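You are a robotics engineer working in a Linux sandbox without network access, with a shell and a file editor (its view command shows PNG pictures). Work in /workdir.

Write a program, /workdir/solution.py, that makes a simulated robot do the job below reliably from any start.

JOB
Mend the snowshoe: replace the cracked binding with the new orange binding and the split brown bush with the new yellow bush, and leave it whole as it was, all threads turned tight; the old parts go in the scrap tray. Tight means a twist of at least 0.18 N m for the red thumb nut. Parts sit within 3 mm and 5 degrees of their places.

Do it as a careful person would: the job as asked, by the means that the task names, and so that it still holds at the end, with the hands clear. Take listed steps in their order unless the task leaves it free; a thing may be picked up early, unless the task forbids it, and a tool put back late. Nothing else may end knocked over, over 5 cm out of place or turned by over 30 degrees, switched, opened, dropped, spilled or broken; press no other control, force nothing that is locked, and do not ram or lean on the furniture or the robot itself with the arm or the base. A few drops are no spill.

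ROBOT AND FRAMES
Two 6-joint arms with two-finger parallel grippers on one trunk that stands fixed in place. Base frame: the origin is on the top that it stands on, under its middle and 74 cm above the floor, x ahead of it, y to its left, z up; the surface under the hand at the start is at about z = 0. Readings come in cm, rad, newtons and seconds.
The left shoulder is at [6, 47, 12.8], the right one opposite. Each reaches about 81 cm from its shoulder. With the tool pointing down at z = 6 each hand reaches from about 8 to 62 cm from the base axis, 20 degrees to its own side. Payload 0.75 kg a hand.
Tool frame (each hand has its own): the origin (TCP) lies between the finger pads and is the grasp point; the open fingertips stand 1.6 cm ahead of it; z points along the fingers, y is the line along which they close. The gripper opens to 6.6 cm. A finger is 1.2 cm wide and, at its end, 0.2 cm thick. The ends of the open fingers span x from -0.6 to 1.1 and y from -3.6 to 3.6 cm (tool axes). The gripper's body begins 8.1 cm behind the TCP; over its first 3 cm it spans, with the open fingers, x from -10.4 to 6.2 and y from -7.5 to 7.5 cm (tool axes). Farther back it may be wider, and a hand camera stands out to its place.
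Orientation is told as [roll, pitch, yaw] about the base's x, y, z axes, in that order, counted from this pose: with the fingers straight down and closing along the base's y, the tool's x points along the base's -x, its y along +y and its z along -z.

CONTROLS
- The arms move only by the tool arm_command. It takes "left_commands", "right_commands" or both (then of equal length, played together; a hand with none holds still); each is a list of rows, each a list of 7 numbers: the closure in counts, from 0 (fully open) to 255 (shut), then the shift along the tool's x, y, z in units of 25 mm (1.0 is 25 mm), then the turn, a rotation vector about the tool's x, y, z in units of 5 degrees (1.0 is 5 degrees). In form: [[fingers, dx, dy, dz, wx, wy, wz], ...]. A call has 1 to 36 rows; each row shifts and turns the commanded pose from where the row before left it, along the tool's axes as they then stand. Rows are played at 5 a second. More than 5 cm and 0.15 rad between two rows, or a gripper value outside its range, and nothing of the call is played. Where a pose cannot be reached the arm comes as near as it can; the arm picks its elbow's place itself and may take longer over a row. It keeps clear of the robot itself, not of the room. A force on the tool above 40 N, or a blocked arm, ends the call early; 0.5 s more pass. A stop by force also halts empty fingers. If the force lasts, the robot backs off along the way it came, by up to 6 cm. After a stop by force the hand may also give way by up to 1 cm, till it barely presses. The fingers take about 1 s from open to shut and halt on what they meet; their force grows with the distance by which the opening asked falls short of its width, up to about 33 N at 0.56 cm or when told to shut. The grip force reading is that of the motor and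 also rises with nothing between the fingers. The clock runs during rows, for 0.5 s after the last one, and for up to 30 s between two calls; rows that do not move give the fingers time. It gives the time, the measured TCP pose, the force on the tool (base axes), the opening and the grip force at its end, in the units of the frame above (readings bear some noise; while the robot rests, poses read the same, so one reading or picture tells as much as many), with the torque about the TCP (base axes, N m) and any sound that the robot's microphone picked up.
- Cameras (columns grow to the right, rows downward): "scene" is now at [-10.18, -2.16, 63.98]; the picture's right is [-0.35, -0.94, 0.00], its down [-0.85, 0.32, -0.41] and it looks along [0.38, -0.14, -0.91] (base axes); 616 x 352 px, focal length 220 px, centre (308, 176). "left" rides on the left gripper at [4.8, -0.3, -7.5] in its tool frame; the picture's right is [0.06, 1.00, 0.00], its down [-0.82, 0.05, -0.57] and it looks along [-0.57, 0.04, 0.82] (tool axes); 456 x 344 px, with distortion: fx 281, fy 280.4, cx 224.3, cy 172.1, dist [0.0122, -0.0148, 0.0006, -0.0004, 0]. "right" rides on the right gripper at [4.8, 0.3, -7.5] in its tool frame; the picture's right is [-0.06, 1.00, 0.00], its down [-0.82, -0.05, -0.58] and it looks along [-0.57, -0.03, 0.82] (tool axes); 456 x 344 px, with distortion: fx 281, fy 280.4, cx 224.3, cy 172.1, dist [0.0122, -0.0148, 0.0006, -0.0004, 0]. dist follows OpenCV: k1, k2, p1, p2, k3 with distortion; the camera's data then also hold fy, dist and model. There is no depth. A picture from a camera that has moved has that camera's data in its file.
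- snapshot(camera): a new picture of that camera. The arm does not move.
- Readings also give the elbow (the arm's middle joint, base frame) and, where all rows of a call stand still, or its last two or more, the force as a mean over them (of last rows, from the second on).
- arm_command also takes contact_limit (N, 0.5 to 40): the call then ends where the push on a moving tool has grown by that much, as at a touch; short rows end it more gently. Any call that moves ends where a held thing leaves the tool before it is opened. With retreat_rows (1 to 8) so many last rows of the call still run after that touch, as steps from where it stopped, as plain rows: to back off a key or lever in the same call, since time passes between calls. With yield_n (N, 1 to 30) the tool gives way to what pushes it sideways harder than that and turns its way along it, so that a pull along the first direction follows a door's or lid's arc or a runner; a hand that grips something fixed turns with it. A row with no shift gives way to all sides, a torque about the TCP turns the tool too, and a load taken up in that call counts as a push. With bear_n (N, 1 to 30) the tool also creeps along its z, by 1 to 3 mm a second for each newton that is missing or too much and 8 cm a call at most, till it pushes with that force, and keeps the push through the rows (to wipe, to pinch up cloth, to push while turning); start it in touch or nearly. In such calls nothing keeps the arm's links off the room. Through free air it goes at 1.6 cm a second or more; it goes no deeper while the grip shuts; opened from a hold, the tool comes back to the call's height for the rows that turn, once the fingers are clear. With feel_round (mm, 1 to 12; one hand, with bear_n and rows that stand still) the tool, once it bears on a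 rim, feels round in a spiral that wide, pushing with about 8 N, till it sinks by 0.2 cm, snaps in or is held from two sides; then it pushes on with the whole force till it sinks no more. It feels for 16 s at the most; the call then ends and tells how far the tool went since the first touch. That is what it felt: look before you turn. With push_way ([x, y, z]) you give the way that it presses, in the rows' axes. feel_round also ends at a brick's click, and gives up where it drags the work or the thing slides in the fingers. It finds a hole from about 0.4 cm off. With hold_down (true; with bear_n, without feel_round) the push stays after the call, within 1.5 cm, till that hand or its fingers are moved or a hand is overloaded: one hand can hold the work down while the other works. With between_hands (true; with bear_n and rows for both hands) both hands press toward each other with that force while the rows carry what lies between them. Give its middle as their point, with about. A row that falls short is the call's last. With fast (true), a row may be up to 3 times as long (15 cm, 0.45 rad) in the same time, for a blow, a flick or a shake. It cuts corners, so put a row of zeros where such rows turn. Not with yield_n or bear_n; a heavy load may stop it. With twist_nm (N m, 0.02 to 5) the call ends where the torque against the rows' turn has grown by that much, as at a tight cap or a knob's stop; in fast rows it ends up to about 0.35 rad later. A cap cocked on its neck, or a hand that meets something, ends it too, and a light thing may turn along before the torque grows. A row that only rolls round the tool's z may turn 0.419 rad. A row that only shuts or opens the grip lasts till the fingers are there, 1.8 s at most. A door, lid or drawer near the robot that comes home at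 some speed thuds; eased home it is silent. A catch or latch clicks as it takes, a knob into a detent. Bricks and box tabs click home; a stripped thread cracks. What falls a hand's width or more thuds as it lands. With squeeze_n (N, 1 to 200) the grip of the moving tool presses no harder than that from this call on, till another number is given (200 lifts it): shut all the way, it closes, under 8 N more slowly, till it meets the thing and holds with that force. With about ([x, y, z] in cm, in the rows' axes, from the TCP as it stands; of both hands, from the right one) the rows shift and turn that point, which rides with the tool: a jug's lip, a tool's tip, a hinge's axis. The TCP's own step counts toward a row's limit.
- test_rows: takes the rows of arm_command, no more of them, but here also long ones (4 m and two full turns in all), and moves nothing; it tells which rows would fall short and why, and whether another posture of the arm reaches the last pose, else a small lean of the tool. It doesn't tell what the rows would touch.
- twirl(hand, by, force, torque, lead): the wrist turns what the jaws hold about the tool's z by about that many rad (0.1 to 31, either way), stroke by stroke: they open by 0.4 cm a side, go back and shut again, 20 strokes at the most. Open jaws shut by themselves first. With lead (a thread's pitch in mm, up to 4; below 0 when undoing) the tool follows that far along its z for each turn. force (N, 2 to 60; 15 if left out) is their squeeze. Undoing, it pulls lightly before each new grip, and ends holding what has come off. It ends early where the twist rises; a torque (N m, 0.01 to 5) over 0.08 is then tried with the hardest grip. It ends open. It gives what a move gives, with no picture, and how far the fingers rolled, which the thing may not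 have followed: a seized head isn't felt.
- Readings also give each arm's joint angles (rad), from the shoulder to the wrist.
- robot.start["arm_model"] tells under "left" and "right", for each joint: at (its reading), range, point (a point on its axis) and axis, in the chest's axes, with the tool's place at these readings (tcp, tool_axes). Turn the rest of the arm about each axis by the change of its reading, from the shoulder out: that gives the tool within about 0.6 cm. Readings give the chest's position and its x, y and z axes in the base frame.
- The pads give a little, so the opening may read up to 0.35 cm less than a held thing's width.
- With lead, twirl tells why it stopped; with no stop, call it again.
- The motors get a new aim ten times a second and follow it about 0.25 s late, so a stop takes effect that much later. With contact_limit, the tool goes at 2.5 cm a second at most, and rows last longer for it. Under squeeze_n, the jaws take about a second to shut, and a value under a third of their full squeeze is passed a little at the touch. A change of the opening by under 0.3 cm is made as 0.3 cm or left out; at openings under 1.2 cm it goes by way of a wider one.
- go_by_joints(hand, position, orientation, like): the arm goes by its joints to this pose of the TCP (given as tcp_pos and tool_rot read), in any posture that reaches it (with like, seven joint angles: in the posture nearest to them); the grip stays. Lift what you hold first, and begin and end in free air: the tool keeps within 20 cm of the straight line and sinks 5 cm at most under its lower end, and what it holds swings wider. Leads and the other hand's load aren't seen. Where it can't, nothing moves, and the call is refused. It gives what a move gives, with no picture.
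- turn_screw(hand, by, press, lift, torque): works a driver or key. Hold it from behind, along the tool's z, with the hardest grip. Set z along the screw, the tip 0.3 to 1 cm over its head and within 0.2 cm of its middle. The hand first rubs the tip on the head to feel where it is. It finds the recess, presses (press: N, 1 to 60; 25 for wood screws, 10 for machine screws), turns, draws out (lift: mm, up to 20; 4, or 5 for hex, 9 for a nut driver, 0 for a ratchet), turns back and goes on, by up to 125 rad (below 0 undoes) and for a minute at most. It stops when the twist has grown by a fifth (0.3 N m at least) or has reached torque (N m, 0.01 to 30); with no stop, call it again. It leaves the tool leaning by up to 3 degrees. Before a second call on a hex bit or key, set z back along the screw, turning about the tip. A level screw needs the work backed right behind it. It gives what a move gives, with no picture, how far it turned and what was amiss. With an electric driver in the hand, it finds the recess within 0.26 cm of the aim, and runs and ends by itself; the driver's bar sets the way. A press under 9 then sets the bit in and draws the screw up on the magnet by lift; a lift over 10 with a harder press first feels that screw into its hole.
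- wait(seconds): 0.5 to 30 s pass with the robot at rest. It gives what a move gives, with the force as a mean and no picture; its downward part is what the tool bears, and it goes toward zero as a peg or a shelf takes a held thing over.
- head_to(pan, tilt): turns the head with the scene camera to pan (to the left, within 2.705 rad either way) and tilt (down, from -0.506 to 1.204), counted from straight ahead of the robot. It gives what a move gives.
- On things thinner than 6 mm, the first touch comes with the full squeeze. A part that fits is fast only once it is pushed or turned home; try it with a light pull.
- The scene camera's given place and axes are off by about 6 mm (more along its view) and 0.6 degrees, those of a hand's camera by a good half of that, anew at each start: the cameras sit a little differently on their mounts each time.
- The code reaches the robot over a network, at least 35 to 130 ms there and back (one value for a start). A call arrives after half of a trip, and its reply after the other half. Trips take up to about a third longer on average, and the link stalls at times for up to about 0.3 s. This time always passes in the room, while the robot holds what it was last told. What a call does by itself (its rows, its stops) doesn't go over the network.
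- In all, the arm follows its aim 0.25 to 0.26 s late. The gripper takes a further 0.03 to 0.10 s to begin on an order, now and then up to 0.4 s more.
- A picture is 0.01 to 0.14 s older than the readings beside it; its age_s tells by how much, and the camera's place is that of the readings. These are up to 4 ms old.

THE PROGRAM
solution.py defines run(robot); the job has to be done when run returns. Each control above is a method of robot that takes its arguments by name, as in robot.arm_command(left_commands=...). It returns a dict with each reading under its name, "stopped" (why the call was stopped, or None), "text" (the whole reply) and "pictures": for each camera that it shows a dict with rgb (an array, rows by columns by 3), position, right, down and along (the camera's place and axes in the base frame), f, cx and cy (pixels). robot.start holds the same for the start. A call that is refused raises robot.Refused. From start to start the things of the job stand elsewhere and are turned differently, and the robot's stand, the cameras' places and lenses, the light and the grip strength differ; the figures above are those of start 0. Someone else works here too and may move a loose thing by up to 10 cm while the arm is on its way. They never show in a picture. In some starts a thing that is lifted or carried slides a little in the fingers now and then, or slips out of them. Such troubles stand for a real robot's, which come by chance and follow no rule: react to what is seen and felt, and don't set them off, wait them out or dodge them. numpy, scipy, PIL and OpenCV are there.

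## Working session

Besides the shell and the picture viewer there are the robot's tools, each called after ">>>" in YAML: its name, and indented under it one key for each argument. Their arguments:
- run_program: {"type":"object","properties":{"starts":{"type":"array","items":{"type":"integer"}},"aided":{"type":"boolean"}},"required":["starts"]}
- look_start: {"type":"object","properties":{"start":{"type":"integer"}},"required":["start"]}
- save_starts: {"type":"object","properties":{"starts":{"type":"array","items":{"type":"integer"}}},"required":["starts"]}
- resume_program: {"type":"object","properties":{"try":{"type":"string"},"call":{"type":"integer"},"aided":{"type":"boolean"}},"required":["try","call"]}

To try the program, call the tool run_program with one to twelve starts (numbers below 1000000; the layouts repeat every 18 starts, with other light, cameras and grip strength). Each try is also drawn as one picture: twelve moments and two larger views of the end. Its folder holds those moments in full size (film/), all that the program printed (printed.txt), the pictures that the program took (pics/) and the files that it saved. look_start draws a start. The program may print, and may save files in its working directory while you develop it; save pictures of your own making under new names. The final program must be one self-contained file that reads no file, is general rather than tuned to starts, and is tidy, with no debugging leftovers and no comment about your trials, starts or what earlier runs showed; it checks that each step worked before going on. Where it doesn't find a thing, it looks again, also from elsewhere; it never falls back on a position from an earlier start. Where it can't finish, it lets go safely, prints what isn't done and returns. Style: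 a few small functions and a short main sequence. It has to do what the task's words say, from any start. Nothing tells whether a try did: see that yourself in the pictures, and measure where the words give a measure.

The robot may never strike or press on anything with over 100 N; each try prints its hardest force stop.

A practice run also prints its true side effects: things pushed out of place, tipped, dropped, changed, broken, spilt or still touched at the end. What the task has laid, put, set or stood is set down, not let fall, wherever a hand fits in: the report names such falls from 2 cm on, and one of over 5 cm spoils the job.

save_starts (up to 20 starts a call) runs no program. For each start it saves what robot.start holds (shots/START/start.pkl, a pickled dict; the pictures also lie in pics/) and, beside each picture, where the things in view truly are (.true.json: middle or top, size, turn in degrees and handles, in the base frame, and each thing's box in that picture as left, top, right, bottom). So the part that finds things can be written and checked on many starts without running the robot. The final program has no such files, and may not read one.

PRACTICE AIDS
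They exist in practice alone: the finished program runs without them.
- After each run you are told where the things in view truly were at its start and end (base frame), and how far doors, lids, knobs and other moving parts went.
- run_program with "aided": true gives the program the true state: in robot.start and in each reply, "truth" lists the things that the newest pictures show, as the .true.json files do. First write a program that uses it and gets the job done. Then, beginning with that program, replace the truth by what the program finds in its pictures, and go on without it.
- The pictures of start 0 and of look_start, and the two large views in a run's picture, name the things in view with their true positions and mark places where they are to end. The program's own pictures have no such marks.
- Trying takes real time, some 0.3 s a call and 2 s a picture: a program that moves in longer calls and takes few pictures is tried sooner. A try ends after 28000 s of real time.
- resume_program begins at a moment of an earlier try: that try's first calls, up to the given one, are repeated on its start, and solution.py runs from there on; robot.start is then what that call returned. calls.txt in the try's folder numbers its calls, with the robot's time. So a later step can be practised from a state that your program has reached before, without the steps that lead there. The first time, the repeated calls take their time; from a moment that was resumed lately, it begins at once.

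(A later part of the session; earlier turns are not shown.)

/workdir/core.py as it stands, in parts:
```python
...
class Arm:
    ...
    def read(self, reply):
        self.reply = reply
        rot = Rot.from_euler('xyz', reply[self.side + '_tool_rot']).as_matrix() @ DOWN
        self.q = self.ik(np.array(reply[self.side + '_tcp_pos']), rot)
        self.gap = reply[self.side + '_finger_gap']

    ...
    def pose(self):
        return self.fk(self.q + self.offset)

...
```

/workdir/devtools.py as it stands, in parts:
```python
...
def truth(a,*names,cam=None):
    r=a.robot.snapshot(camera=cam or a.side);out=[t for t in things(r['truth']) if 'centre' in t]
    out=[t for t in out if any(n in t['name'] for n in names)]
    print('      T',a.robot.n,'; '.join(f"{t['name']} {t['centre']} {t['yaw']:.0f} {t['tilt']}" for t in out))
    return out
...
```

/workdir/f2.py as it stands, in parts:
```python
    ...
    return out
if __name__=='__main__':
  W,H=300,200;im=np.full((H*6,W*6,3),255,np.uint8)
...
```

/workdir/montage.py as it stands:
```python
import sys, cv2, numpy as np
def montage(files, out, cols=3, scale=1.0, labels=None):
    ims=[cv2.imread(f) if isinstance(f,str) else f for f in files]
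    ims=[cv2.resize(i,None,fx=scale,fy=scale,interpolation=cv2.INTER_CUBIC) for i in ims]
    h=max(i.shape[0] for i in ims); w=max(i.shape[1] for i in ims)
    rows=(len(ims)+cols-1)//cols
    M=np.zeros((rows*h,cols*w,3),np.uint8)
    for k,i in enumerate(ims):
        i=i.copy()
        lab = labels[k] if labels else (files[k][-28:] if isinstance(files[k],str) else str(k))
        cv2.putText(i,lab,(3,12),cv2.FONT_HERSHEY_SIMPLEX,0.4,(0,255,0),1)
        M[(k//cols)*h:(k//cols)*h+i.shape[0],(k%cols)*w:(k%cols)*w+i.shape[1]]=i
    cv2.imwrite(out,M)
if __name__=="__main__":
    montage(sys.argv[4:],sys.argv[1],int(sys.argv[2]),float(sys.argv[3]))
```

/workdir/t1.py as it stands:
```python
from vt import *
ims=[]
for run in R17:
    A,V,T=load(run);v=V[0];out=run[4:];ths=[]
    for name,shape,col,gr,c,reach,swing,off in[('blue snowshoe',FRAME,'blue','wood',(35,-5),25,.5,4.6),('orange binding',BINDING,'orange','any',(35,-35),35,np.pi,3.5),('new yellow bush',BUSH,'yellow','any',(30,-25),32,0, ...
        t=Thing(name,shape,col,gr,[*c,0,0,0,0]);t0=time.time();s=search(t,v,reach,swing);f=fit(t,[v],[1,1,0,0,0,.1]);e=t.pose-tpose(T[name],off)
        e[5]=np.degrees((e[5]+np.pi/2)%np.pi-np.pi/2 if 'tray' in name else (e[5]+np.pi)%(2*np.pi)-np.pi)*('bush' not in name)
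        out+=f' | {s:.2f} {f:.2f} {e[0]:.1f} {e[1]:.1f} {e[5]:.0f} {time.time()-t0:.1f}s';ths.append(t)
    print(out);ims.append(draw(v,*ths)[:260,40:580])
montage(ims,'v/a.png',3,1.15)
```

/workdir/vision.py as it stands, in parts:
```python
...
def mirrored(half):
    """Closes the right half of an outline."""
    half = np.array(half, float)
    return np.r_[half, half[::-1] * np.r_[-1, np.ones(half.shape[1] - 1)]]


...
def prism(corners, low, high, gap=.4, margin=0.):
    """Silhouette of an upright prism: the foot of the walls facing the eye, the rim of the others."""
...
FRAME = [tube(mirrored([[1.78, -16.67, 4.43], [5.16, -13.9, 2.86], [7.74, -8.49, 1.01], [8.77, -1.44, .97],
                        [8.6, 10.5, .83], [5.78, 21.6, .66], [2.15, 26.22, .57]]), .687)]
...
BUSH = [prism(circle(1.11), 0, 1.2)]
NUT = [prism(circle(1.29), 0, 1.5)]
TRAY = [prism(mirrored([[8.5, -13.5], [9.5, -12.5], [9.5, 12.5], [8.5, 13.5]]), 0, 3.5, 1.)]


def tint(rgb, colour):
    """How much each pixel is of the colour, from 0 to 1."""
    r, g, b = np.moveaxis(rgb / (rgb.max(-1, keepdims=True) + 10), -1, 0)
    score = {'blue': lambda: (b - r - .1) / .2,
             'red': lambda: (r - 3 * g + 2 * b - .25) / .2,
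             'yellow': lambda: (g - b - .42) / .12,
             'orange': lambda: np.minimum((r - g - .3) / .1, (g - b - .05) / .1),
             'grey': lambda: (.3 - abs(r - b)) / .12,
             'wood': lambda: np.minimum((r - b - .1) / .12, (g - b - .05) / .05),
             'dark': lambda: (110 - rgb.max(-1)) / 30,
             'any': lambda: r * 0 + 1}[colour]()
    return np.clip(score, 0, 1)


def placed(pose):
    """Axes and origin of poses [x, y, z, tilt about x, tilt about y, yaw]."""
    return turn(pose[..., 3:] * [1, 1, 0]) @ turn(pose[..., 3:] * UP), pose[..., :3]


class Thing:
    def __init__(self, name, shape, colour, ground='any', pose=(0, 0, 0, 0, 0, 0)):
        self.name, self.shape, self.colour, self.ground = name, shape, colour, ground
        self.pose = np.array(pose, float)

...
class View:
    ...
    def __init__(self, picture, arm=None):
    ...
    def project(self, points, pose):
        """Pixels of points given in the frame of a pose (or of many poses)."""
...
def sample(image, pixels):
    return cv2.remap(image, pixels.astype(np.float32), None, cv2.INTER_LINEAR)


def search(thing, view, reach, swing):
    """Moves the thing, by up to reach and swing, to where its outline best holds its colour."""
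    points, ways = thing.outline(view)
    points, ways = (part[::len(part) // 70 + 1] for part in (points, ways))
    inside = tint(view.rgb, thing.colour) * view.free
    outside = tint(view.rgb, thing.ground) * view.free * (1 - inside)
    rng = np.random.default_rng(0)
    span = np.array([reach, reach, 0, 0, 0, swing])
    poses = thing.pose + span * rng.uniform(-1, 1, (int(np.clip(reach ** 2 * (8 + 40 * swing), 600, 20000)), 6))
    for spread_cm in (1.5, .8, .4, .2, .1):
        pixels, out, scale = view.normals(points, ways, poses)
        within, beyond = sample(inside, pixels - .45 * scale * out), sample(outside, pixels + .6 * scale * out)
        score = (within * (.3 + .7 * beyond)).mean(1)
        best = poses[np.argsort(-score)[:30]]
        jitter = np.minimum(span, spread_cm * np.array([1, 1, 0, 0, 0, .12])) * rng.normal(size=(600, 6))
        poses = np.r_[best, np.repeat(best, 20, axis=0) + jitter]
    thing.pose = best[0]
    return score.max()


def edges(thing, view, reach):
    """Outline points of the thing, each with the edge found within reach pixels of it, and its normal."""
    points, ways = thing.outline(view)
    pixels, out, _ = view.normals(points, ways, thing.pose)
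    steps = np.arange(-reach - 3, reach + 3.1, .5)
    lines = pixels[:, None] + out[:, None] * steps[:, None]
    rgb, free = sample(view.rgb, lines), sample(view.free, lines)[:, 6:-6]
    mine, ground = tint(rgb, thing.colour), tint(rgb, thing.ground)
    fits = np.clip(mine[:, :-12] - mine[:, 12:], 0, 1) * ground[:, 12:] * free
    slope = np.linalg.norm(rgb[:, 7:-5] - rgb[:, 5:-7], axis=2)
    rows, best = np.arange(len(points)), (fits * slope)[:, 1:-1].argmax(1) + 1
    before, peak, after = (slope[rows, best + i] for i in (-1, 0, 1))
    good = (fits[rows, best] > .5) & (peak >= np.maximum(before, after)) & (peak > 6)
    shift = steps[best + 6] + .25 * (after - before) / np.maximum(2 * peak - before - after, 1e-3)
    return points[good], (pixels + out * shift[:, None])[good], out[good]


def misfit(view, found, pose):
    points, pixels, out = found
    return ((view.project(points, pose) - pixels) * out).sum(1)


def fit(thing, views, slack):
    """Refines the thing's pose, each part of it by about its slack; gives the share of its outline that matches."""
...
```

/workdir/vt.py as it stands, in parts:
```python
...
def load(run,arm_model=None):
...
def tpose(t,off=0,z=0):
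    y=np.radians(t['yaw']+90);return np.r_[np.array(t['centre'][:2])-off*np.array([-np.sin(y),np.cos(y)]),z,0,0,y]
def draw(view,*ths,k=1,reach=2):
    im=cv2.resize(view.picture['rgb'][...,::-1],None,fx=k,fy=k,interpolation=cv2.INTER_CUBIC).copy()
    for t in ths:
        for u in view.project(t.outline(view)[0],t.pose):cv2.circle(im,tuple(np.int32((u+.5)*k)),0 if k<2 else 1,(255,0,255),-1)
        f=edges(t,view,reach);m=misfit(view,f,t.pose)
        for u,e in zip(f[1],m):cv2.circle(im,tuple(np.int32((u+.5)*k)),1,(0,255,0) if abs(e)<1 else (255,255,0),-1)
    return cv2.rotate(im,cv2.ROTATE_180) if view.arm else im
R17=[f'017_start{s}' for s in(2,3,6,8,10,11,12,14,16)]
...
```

View /workdir/v/a.png

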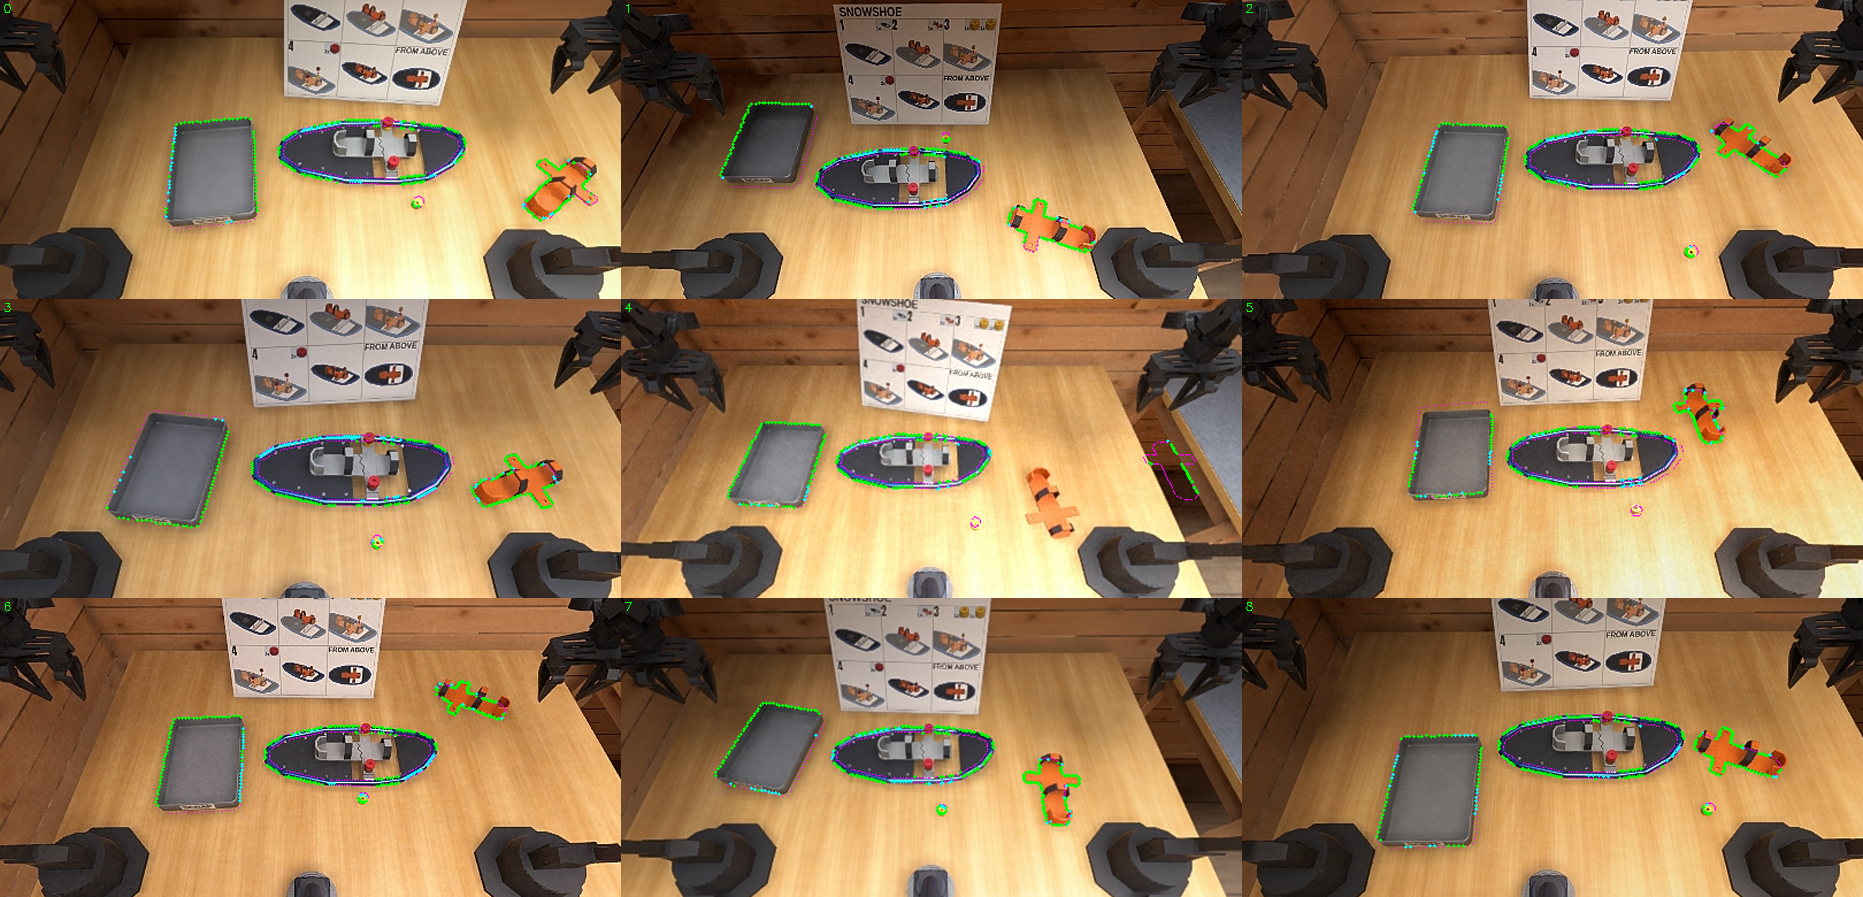

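```bash
cd /workdir && cat > t2.py <<'P'
from vt import *
for run in R17:
    A,V,T=load(run);out=run[9:]
    for v,name in((V[0],'orange binding'),(V[11],'orange binding'),(V[0],'new yellow bush'),(V[10],'new yellow bush'),(V[8],'red thumb nut')):
        if name not in v.truth:out+=' | --';continue
        t=v.truth[name][0];box=[t[k] for k in t if 'box' in k][0];l,tp,r,b=[int(max(x,0)) for x in box];c=v.rgb[tp:b+1,l:r+1].reshape(-1,3);n=c/c.max(1,keepdims=True)
        f={'o':n[:,0]-n[:,1],'n':n[:,1]-n[:,2],'r':n[:,0]-3*n[:,1]+2*n[:,2]}[name[0]]*(c.max(1)>100)
        i=np.argsort(f)[int(.88*len(f))];w=np.median(v.rgb[max(tp-8,0):b+8,[max(l-6,0),min(r+6,v.rgb.shape[1]-1)]].reshape(-1,3),0)
        out+=' | %d %d %d'%tuple(c[i])+(' w %d %d %d'%tuple(w) if name[0]!='r' else '')
    print(out)
P
python3 t2.py
```

```text
Traceback (most recent call last):
  File "/workdir/t2.py", line 6, in <module>
    t=v.truth[name][0];box=[t[k] for k in t if 'box' in k][0];l,tp,r,b=[int(max(x,0)) for x in box];c=v.rgb[tp:b+1,l:r+1].reshape(-1,3);n=c/c.max(1,keepdims=True)
                           ~~~~~~~~~~~~~~~~~~~~~~~~~~~~~~~^^^
IndexError: list index out of range
```

```bash
cd /workdir && python3 -c "
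from vt import *
A,V,T=load(R17[0]);print(V[0].truth['orange binding'][0],V[11].truth['orange binding'][0], V[0].truth['scrap tray'])"
```

```text
{'name': 'orange binding', 'centre': [26.5, -58.2, 2.7], 'size': [20.0, 14.2, 5.4], 'yaw': -52.0, 'tilt': 0, 'foot_top_z': [0.0, 5.4], 'handles': [[25.5, -56.8, 5.0]]} {'name': 'orange binding', 'centre': [26.5, -58.2, 2.7], 'size': [20.0, 14.2, 5.4], 'yaw': -52.0, 'tilt': 0, 'foot_top_z': [0.0, 5.4], 'handles': [[25.5, -56.8, 5.0]]} [{'name': 'scrap tray', 'centre': [31.0, 22.2, 1.8], 'size': [19.0, 27.0, 3.5], 'yaw': -83.0, 'tilt': 0, 'foot_top_z': [0.0, 3.5]}]
```

```bash
cd /workdir && python3 - <<'P'
s=open('vision.py').read()
a=s.index('def tint(');b=s.index('def placed')
s=s[:a]+'''def tint(rgb, colour):
    """How strongly pixels have the colour; a thing stands out from its ground by 1 or more."""
    light = rgb.max(-1) + 10
    r, g, b = np.moveaxis(rgb, -1, 0) / light
    shade = np.log(265 / light)
    return np.maximum(0, {'blue': lambda: (b - r - .05) / .2,
                          'red': lambda: (r - 3 * g + 2 * b - .15) / .25,
                          'yellow': lambda: (g - b - .28) / .15,
                          'orange': lambda: (r - g - .15) / .15,
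                          'brown': lambda: shade / .3 * (abs(g - b - .25) < .15) * (r - g < .45),
                          'grey': lambda: (.42 - abs(r - b)) / .15,
                          'dark': lambda: (shade - .4) / .5,
                          'wood': lambda: (r - b - .08) / .12}[colour]())


'''+s[b:]
s=s.replace('''    def __init__(self, name, shape, colour, ground='any', pose=(0, 0, 0, 0, 0, 0)):
        self.name, self.shape, self.colour, self.ground = name, shape, colour, ground
''','''    def __init__(self, name, shape, colour, pose=(0, 0, 0, 0, 0, 0)):
        self.name, self.shape, self.colour = name, shape, colour
''')
s=s.replace('''    inside = tint(view.rgb, thing.colour) * view.free
    outside = tint(view.rgb, thing.ground) * view.free * (1 - inside)
''','''    mine = tint(view.rgb, thing.colour)
    inside, outside = mine * view.free, mine + 9 * (1 - view.free)
''')
s=s.replace('''        within, beyond = sample(inside, pixels - .45 * scale * out), sample(outside, pixels + .6 * scale * out)
        score = (within * (.3 + .7 * beyond)).mean(1)
''','''        lead = sample(inside, pixels - .45 * scale * out) - sample(outside, pixels + .6 * scale * out)
        score = np.clip(lead, 0, 1).mean(1)
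''')
s=s.replace('''    mine, ground = tint(rgb, thing.colour), tint(rgb, thing.ground)
    fits = np.clip(mine[:, :-12] - mine[:, 12:], 0, 1) * ground[:, 12:] * free
''','''    mine = tint(rgb, thing.colour)
    fits = np.clip(mine[:, :-12] - mine[:, 12:], 0, 1) * free
    if thing.colour in ('blue', 'grey'):
        fits *= tint(rgb[:, 12:], 'wood') > 1
''')
s=s.replace("TRAY = [prism(mirrored([[8.5, -13.5], [9.5, -12.5], [9.5, 12.5], [8.5, 13.5]]), 0, 3.5, 1.)]","TRAY = [prism(mirrored([[12.5, -9.5], [13.5, -8.5], [13.5, 8.5], [12.5, 9.5]]), 0, 3.5, 1.)]")
open('vision.py','w').write(s)
s=open('t1.py').read()
s=s.replace("Thing(name,shape,col,gr,","Thing(name,shape,col,")
open('t1.py','w').write(s)
P
python3 t1.py
```

```text
start2 | 0.95 0.36 0.4 0.2 -1 0.3s | 0.98 0.87 0.3 0.3 0 0.1s | 0.95 0.50 1.1 -0.1 0 0.1s | 0.97 0.51 0.9 0.3 -1 0.1s
start3 | 0.89 0.38 -1.1 -1.2 0 0.2s | 0.89 0.81 -0.3 -1.2 1 0.1s | 1.00 0.42 -0.2 -1.0 -0 0.1s | 0.50 0.26 -4.4 2.1 -89 0.1s
start6 | 0.96 0.37 -1.0 -0.7 0 0.2s | 0.87 0.78 -0.5 -0.6 0 0.1s | 1.00 0.50 -0.3 -1.3 0 0.1s | 0.68 0.48 -1.1 -0.6 0 0.1s
start8 | 0.95 0.31 -0.7 0.5 -1 0.2s | 0.96 0.79 -0.7 1.4 -1 0.1s | 1.00 0.50 -0.0 0.5 -0 0.1s | 0.99 0.49 0.1 0.7 -0 0.1s
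start10 | 0.84 0.41 -0.2 0.1 -1 0.2s | 0.85 0.74 -0.5 -0.3 -0 0.1s | 0.79 0.46 -0.3 -0.1 -0 0.1s | 0.88 0.83 0.0 0.2 0 0.1s
start11 | 0.62 0.32 -0.7 -1.0 -1 0.2s | 0.91 0.74 -0.9 0.3 0 0.1s | 0.46 0.08 -1.1 1.1 0 0.0s | 0.50 0.48 -1.1 -1.7 0 0.1s
start12 | 0.95 0.40 -0.2 -0.6 -0 0.2s | 0.86 0.79 -0.3 -0.3 -0 0.1s | 1.00 0.46 0.4 -0.9 -0 0.1s | 0.69 0.62 -0.0 -0.6 -1 0.1s
start14 | 0.93 0.45 0.7 -0.0 0 0.2s | 0.88 0.77 0.8 -0.3 0 0.2s | 1.00 0.67 1.3 -0.3 -0 0.1s | 0.72 0.52 0.8 0.0 0 0.1s
start16 | 0.96 0.42 1.3 0.5 -0 0.2s | 0.86 0.77 1.6 0.6 -0 0.2s | 1.00 0.50 2.0 0.1 0 0.1s | 0.62 0.47 1.7 0.0 -0 0.2s
```

```bash
cd /workdir && sed -i "s/(.42 - abs(r - b)) \/ .15/(.65 - abs(r - b)) \/ .15/" vision.py && python3 t1.py | cut -d'|' -f1,5 && python3 - <<'P'
from vt import *
ims=[]
for run in('017_start11','017_start10','017_start2'):
    A,V,T=load(run);v=V[0];t=Thing('',BUSH,'yellow',tpose(T['new yellow bush']));search(t,v,2.5,0);u=v.project(np.array([[0,0,.8]]),t.pose)[0].astype(int)
    print(v.picture['rgb'][u[1],u[0]-7:u[0]+8].T)
    ims.append(cv2.resize(v.picture['rgb'][u[1]-12:u[1]+12,u[0]-16:u[0]+16,::-1],None,fx=14,fy=14,interpolation=0))
    ims+=[draw(V[10]),draw(V[12])]
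montage(ims,'v/a.png',3,.8)
P
```

```text
start2 | 1.00 0.51 0.9 0.3 -1 0.1s
start3 | 0.71 0.51 -3.0 -3.2 1 0.1s
start6 | 1.00 0.48 -1.1 -0.6 0 0.1s
start8 | 1.00 0.49 0.1 0.7 -0 0.2s
start10 | 1.00 0.84 0.0 0.2 0 0.2s
start11 | 0.75 0.45 0.3 -1.7 -0 0.2s
start12 | 1.00 0.61 -0.0 -0.7 -1 0.2s
start14 | 0.99 0.51 0.8 0.0 0 0.1s
start16 | 1.00 0.48 1.7 0.0 -0 0.1s
[[245 245 240 172 241 255 255 255 255 255 255 248 236 243 238]
 [202 197 186 119 201 236 240 242 248 245 242 223 199 204 203]
 [135 129 116  41 116 150 157 163 167 165 162 144 125 132 132]]
[[253 255 255 255 248 255 255 242 190 218 255 255 255 254 255]
 [232 232 231 231 224 255 255 230 172 204 252 255 250 245 244]
 [160 159 158 153 135 152 141 111  58  93 150 162 172 172 172]]
[[241 244 254 155 127 255 255 255 228 212 255 255 255 244 243]
 [203 206 215 117  96 252 255 255 215 200 255 254 252 218 204]
 [134 138 149  47  13 152 146 143 103  89 145 144 150 129 125]]
```

View /workdir/v/a.png

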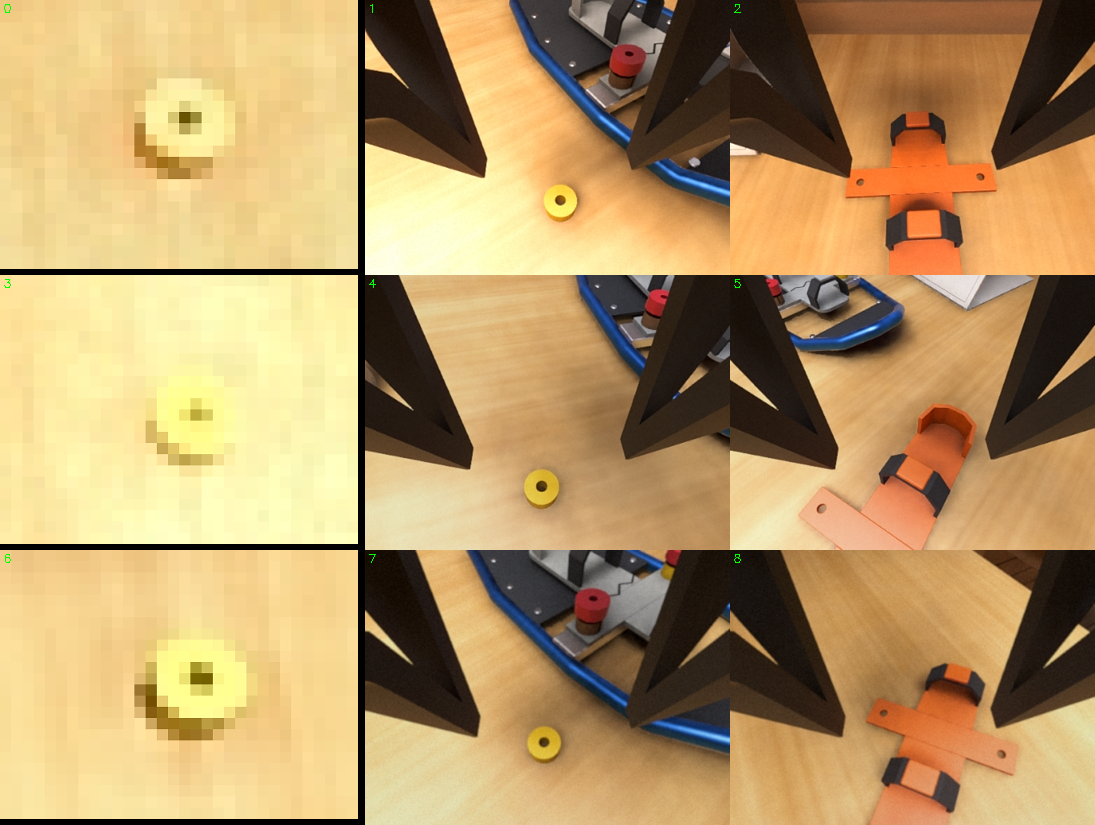

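```bash
cd /workdir && sed -i "s/'yellow': lambda: (g - b - .28) \/ .15/'yellow': lambda: (2 * g - r - b - .1) \/ .15/" vision.py && cat >> vision.py <<'P'


def adjust(arm, shoe, sightings, slack):
    """Fits the arm's joint offsets and camera mount, and within slack the shoe's pose, to all sightings."""
    start = shoe.pose.copy()

    def residuals(x):
        arm.offset, arm.mount = .04 * x[:6], x[6:12] * [.4, .4, .4, .006, .006, .0001]
        shoe.pose = start + slack * x[12:]
        miss = np.concatenate([misfit(view, found, shoe.pose) for view, found in sightings]) / 1.5
        return np.r_[np.sign(miss) * np.sqrt(2 * np.sqrt(1 + 4 * miss ** 2) - 2) / 2, x]
    miss = residuals(least_squares(residuals, np.zeros(18)).x)
    return np.median(abs(miss[:-18])) * 1.5
P
cat > t3.py <<'P'
from vt import *
def calib(a,views,shoe,slack,verbose=False):
    S=[];start=shoe.pose.copy();out=''
    for v in views:
        t=Thing('s',FRAME,'blue',shoe.pose);s=search(t,v,6 if not S else 3,.2 if not S else .1);f=fit(t,[v],[1,1,2,.06,.06,.05])
        out+=f' [{s:.2f} {f:.2f} {np.linalg.norm((t.pose-shoe.pose)[:3]):.1f}]'
        if f<.04:continue
        S.append((v,edges(t,v,2)));shoe.pose=start.copy();m=adjust(a,shoe,S,slack)
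    return S,m,out
if __name__=='__main__':
  res={};ims=[]
  for run in R17:
    A,V,T=load(run);shoe=Thing('s',FRAME,'blue',[35,-5,0,0,0,0]);search(shoe,V[0],25,.5);fit(shoe,V[:1],[1,1,0,0,0,.1]);t0=time.time()
    for h,vs,sl in(('right',V[3:9],[.8,.8,0,0,0,.02]),('left',V[13:19],[0]*6)):
        a=A[h];S,m,out=calib(a,vs,shoe,np.array(sl))
        print(run[9:],h[0],f'{m:.2f}',np.int32(a.offset*1e3),np.round(a.mount*[10,10,10,1e3,1e3,1e3],1)[:5],(shoe.pose-tpose(T['blue snowshoe'],4.6))[[0,1,5]]*[1,1,57],out)
        res[run,h]=(a.offset,a.mount,shoe.pose.copy())
        if run in('017_start3',):ims+=[draw(v,shoe) for v in vs]
  pickle.dump(res,open('cal17.pkl','wb'));montage(ims,'v/a.png',4,1)
P
python3 t1.py | cut -d'|' -f1,4;time python3 t3.py
```

```text
start2 | 1.00 0.50 1.0 -0.2 0 0.1s 
start3 | 0.99 0.46 -0.2 -1.0 -0 0.1s 
start6 | 1.00 0.62 -0.7 -0.8 0 0.0s 
start8 | 1.00 0.54 0.0 0.6 -0 0.0s 
start10 | 0.94 0.50 -0.3 -0.0 -0 0.1s 
start11 | 0.67 0.54 0.5 -0.4 0 0.0s 
start12 | 1.00 0.46 -0.0 0.1 -0 0.1s 
start14 | 1.00 0.54 1.2 -0.3 -0 0.1s 
start16 | 1.00 0.50 2.0 0.1 0 0.1s 
2 r 0.31 [-14  10 -17  12  69 -24] [-0.7  1.9  1.3  4.5 -1.8] [-0.66 -0.48 -0.81]  [0.33 0.20 1.0] [0.50 0.24 0.5] [0.51 0.26 0.6] [0.71 0.38 0.0] [0.20 0.10 1.8] [0.46 0.24 0.4]
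2 l 0.43 [-22  15 -38  47  35  11] [ 3.3  7.2 -1.2  2.2  2.4] [-0.66 -0.48 -0.81]  [0.26 0.13 1.5] [0.65 0.30 0.7] [0.29 0.14 0.2] [0.49 0.17 0.5] [0.65 0.31 0.1] [0.48 0.23 0.3]
3 r 0.25 [  1   7  -5  29 -24  17] [ 1.8  2.  -6.2 -2.8 -1.1] [-0.08  0.16  0.75]  [0.36 0.19 1.6] [0.48 0.25 1.1] [0.49 0.25 0.3] [0.68 0.39 0.3] [0.43 0.20 0.2] [0.46 0.23 0.7]
3 l 0.43 [  3 -37  35  -4 -26 -19] [-3.6 -0.1  7.3  0.9  2.6] [-0.08  0.16  0.75]  [0.28 0.13 0.9] [0.65 0.34 1.0] [0.30 0.14 0.2] [0.33 0.14 0.6] [0.60 0.31 0.2] [0.56 0.25 0.4]
6 r 0.34 [  0   9 -14  41 -21  21] [-0.4 -1.2 -0.1  3.8 -6. ] [0.46 0.36 0.72]  [0.39 0.21 1.5] [0.53 0.25 0.8] [0.47 0.27 0.5] [0.64 0.36 0.4] [0.25 0.10 0.5] [0.46 0.22 0.3]
6 l 0.41 [  3 -14  28   0 -28 -12] [  0.9   2.2   3.5 -12.1  -2. ] [0.46 0.36 0.72]  [0.29 0.13 1.1] [0.65 0.33 0.6] [0.35 0.16 0.1] [0.49 0.15 1.1] [0.60 0.31 0.1] [0.51 0.23 0.5]
8 r 0.26 [-26   0 -13 113 -13  31] [-1.9 -5.  -0.9 -4.1  3.2] [0.4  0.6  0.66]  [0.43 0.29 3.8] [0.57 0.26 0.4] [0.57 0.29 0.3] [0.67 0.37 0.1] [0.25 0.07 1.1] [0.54 0.23 0.5]
8 l 0.35 [ 19 -30  30 -43 -17 -79] [  5.4  -0.4   3.9   0.6 -11.2] [0.4  0.6  0.66]  [0.33 0.14 1.6] [0.72 0.34 0.7] [0.32 0.15 0.4] [0.32 0.09 0.3] [0.58 0.31 0.1] [0.60 0.28 0.4]
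10 r 0.27 [ 14   9 -12 -41  15 -26] [-3.3 -1.2 -0.4 -0.3  0.4] [-0.14 -0.35 -0.12]  [0.35 0.16 1.9] [0.45 0.23 1.1] [0.46 0.26 0.4] [0.70 0.36 0.3] [0.37 0.15 0.2] [0.46 0.24 0.6]
10 l 0.41 [-18  -5   1  37  -5  15] [ 0.8 -2.1  3.4  0.9  3.7] [-0.14 -0.35 -0.12]  [0.26 0.12 0.2] [0.67 0.32 0.5] [0.30 0.15 0.3] [0.37 0.15 0.6] [0.63 0.32 0.1] [0.51 0.22 0.3]
11 r 0.23 [-14   3 -17  19  21 -39] [ 3.2  3.1  0.6 -1.8  3.2] [ 0.32 -0.38 -0.49]  [0.46 0.23 1.7] [0.52 0.29 0.9] [0.57 0.28 0.3] [0.70 0.35 0.0] [0.21 0.07 0.6] [0.44 0.24 0.5]
11 l 0.32 [  1   0  -7 -14 -27  15] [-1.3  4.2 11.   6.1 -0.1] [ 0.32 -0.38 -0.49]  [0.33 0.14 1.4] [0.64 0.38 0.8] [0.32 0.15 0.2] [0.30 0.13 0.6] [0.58 0.30 0.2] [0.52 0.23 0.2]
12 r 0.37 [ 28  32 -29 -86  -5  70] [ 0.   3.2 -0.7  2.6 -2.6] [ 0.45 -0.43 -0.06]  [0.40 0.23 2.0] [0.52 0.26 0.4] [0.43 0.27 0.4] [0.68 0.36 0.3] [0.32 0.12 0.5] [0.40 0.23 0.2]
12 l 0.45 [ 12   9 -26 -25   9  33] [ 1.7 -1.8  5.3 -2.4 -1.1] [ 0.45 -0.43 -0.06]  [0.30 0.13 0.9] [0.55 0.36 1.2] [0.31 0.15 0.3] [0.33 0.11 0.2] [0.61 0.32 0.1] [0.52 0.21 0.5]
14 r 0.26 [-12   0  -4  10  42  50] [-5.6  0.9  4.2  4.3  1.2] [-0.1  -0.57 -0.54]  [0.38 0.20 1.7] [0.48 0.25 0.7] [0.50 0.26 0.7] [0.68 0.38 0.1] [0.35 0.15 0.5] [0.43 0.20 0.6]
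14 l 0.36 [ -2  -9  -2 -19 -12  10] [3.2 1.8 7.8 2.  2.3] [-0.1  -0.57 -0.54]  [0.32 0.13 1.3] [0.67 0.33 0.5] [0.33 0.16 0.2] [0.35 0.14 0.6] [0.62 0.31 0.0] [0.51 0.23 0.6]
16 r 0.38 [  3  23 -18 -37  33  -2] [ 0.8 -0.1 -1.3 -4.4 -0.9] [-0.15 -0.7  -0.72]  [0.36 0.21 2.1] [0.51 0.26 0.8] [0.55 0.29 0.7] [0.72 0.38 0.1] [0.22 0.12 1.0] [0.45 0.24 0.7]
16 l 0.43 [-21  17 -40  54  29 -10] [-2.3  4.4 10.1  2.9  5. ] [-0.15 -0.7  -0.72]  [0.26 0.13 1.6] [0.65 0.30 1.0] [0.28 0.13 0.4] [0.38 0.15 0.7] [0.63 0.30 0.2] [0.49 0.23 0.5]
real	0m17.751s
user	0m19.198s
sys	0m0.510s
```

View /workdir/v/a.png

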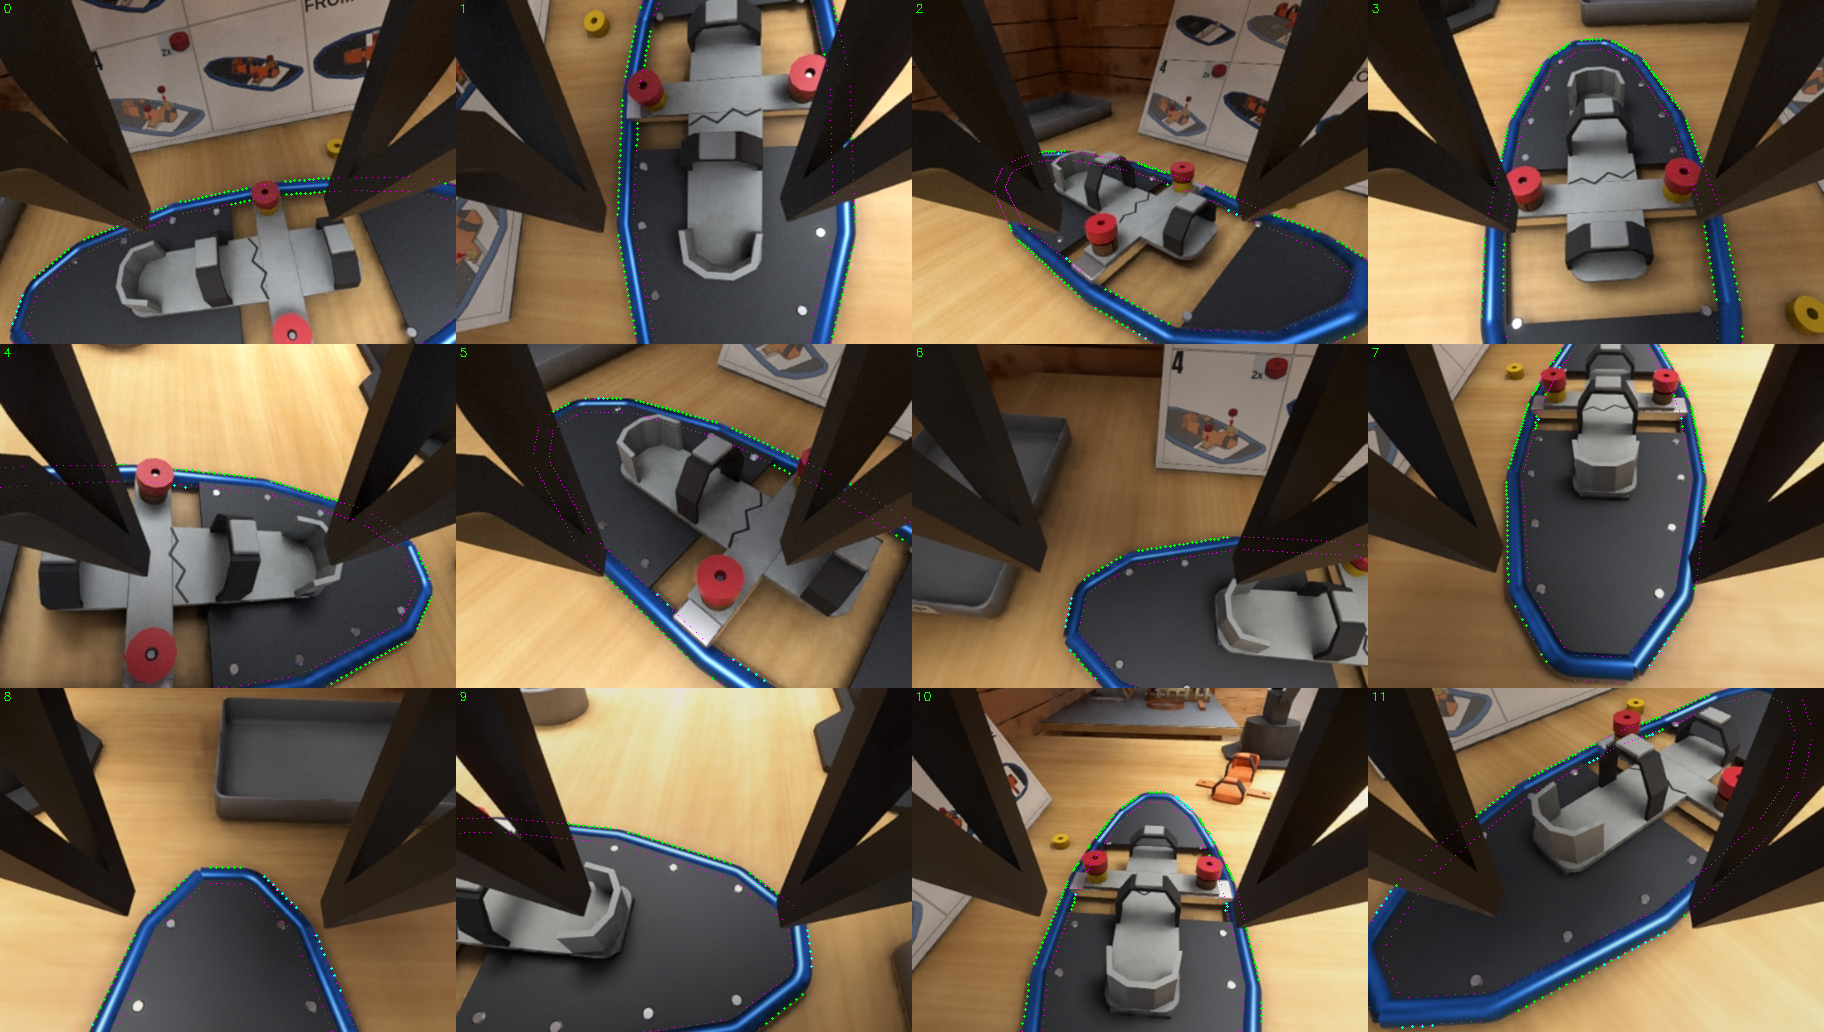

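```bash
cd /workdir && cat > t4.py <<'P'
from vt import *
res=pickle.load(open('cal17.pkl','rb'));ims=[]
for run,i,box in(('017_start3',16,(130,330,250,456)),('017_start3',18,(190,344,100,306)),('017_start8',16,(130,330,250,456)),('017_start8',8,(190,344,0,306)),('017_start12',14,(190,344,100,356)),('017_start2',6,(150,344,0,206))):
    A,V,T=load(run);v=V[i];a=v.arm;a.offset,a.mount,p=res[run,a.side];t=Thing('',FRAME,'blue',p);fit(t,[v],[1,1,2,.06,.06,.05])
    ims.append(draw(v,t,k=3)[box[0]*3:box[1]*3,box[2]*3:box[3]*3][:500,:620])
montage(ims,'v/a.png',3,1)
P
python3 t4.py
```

```text
(no output)
```

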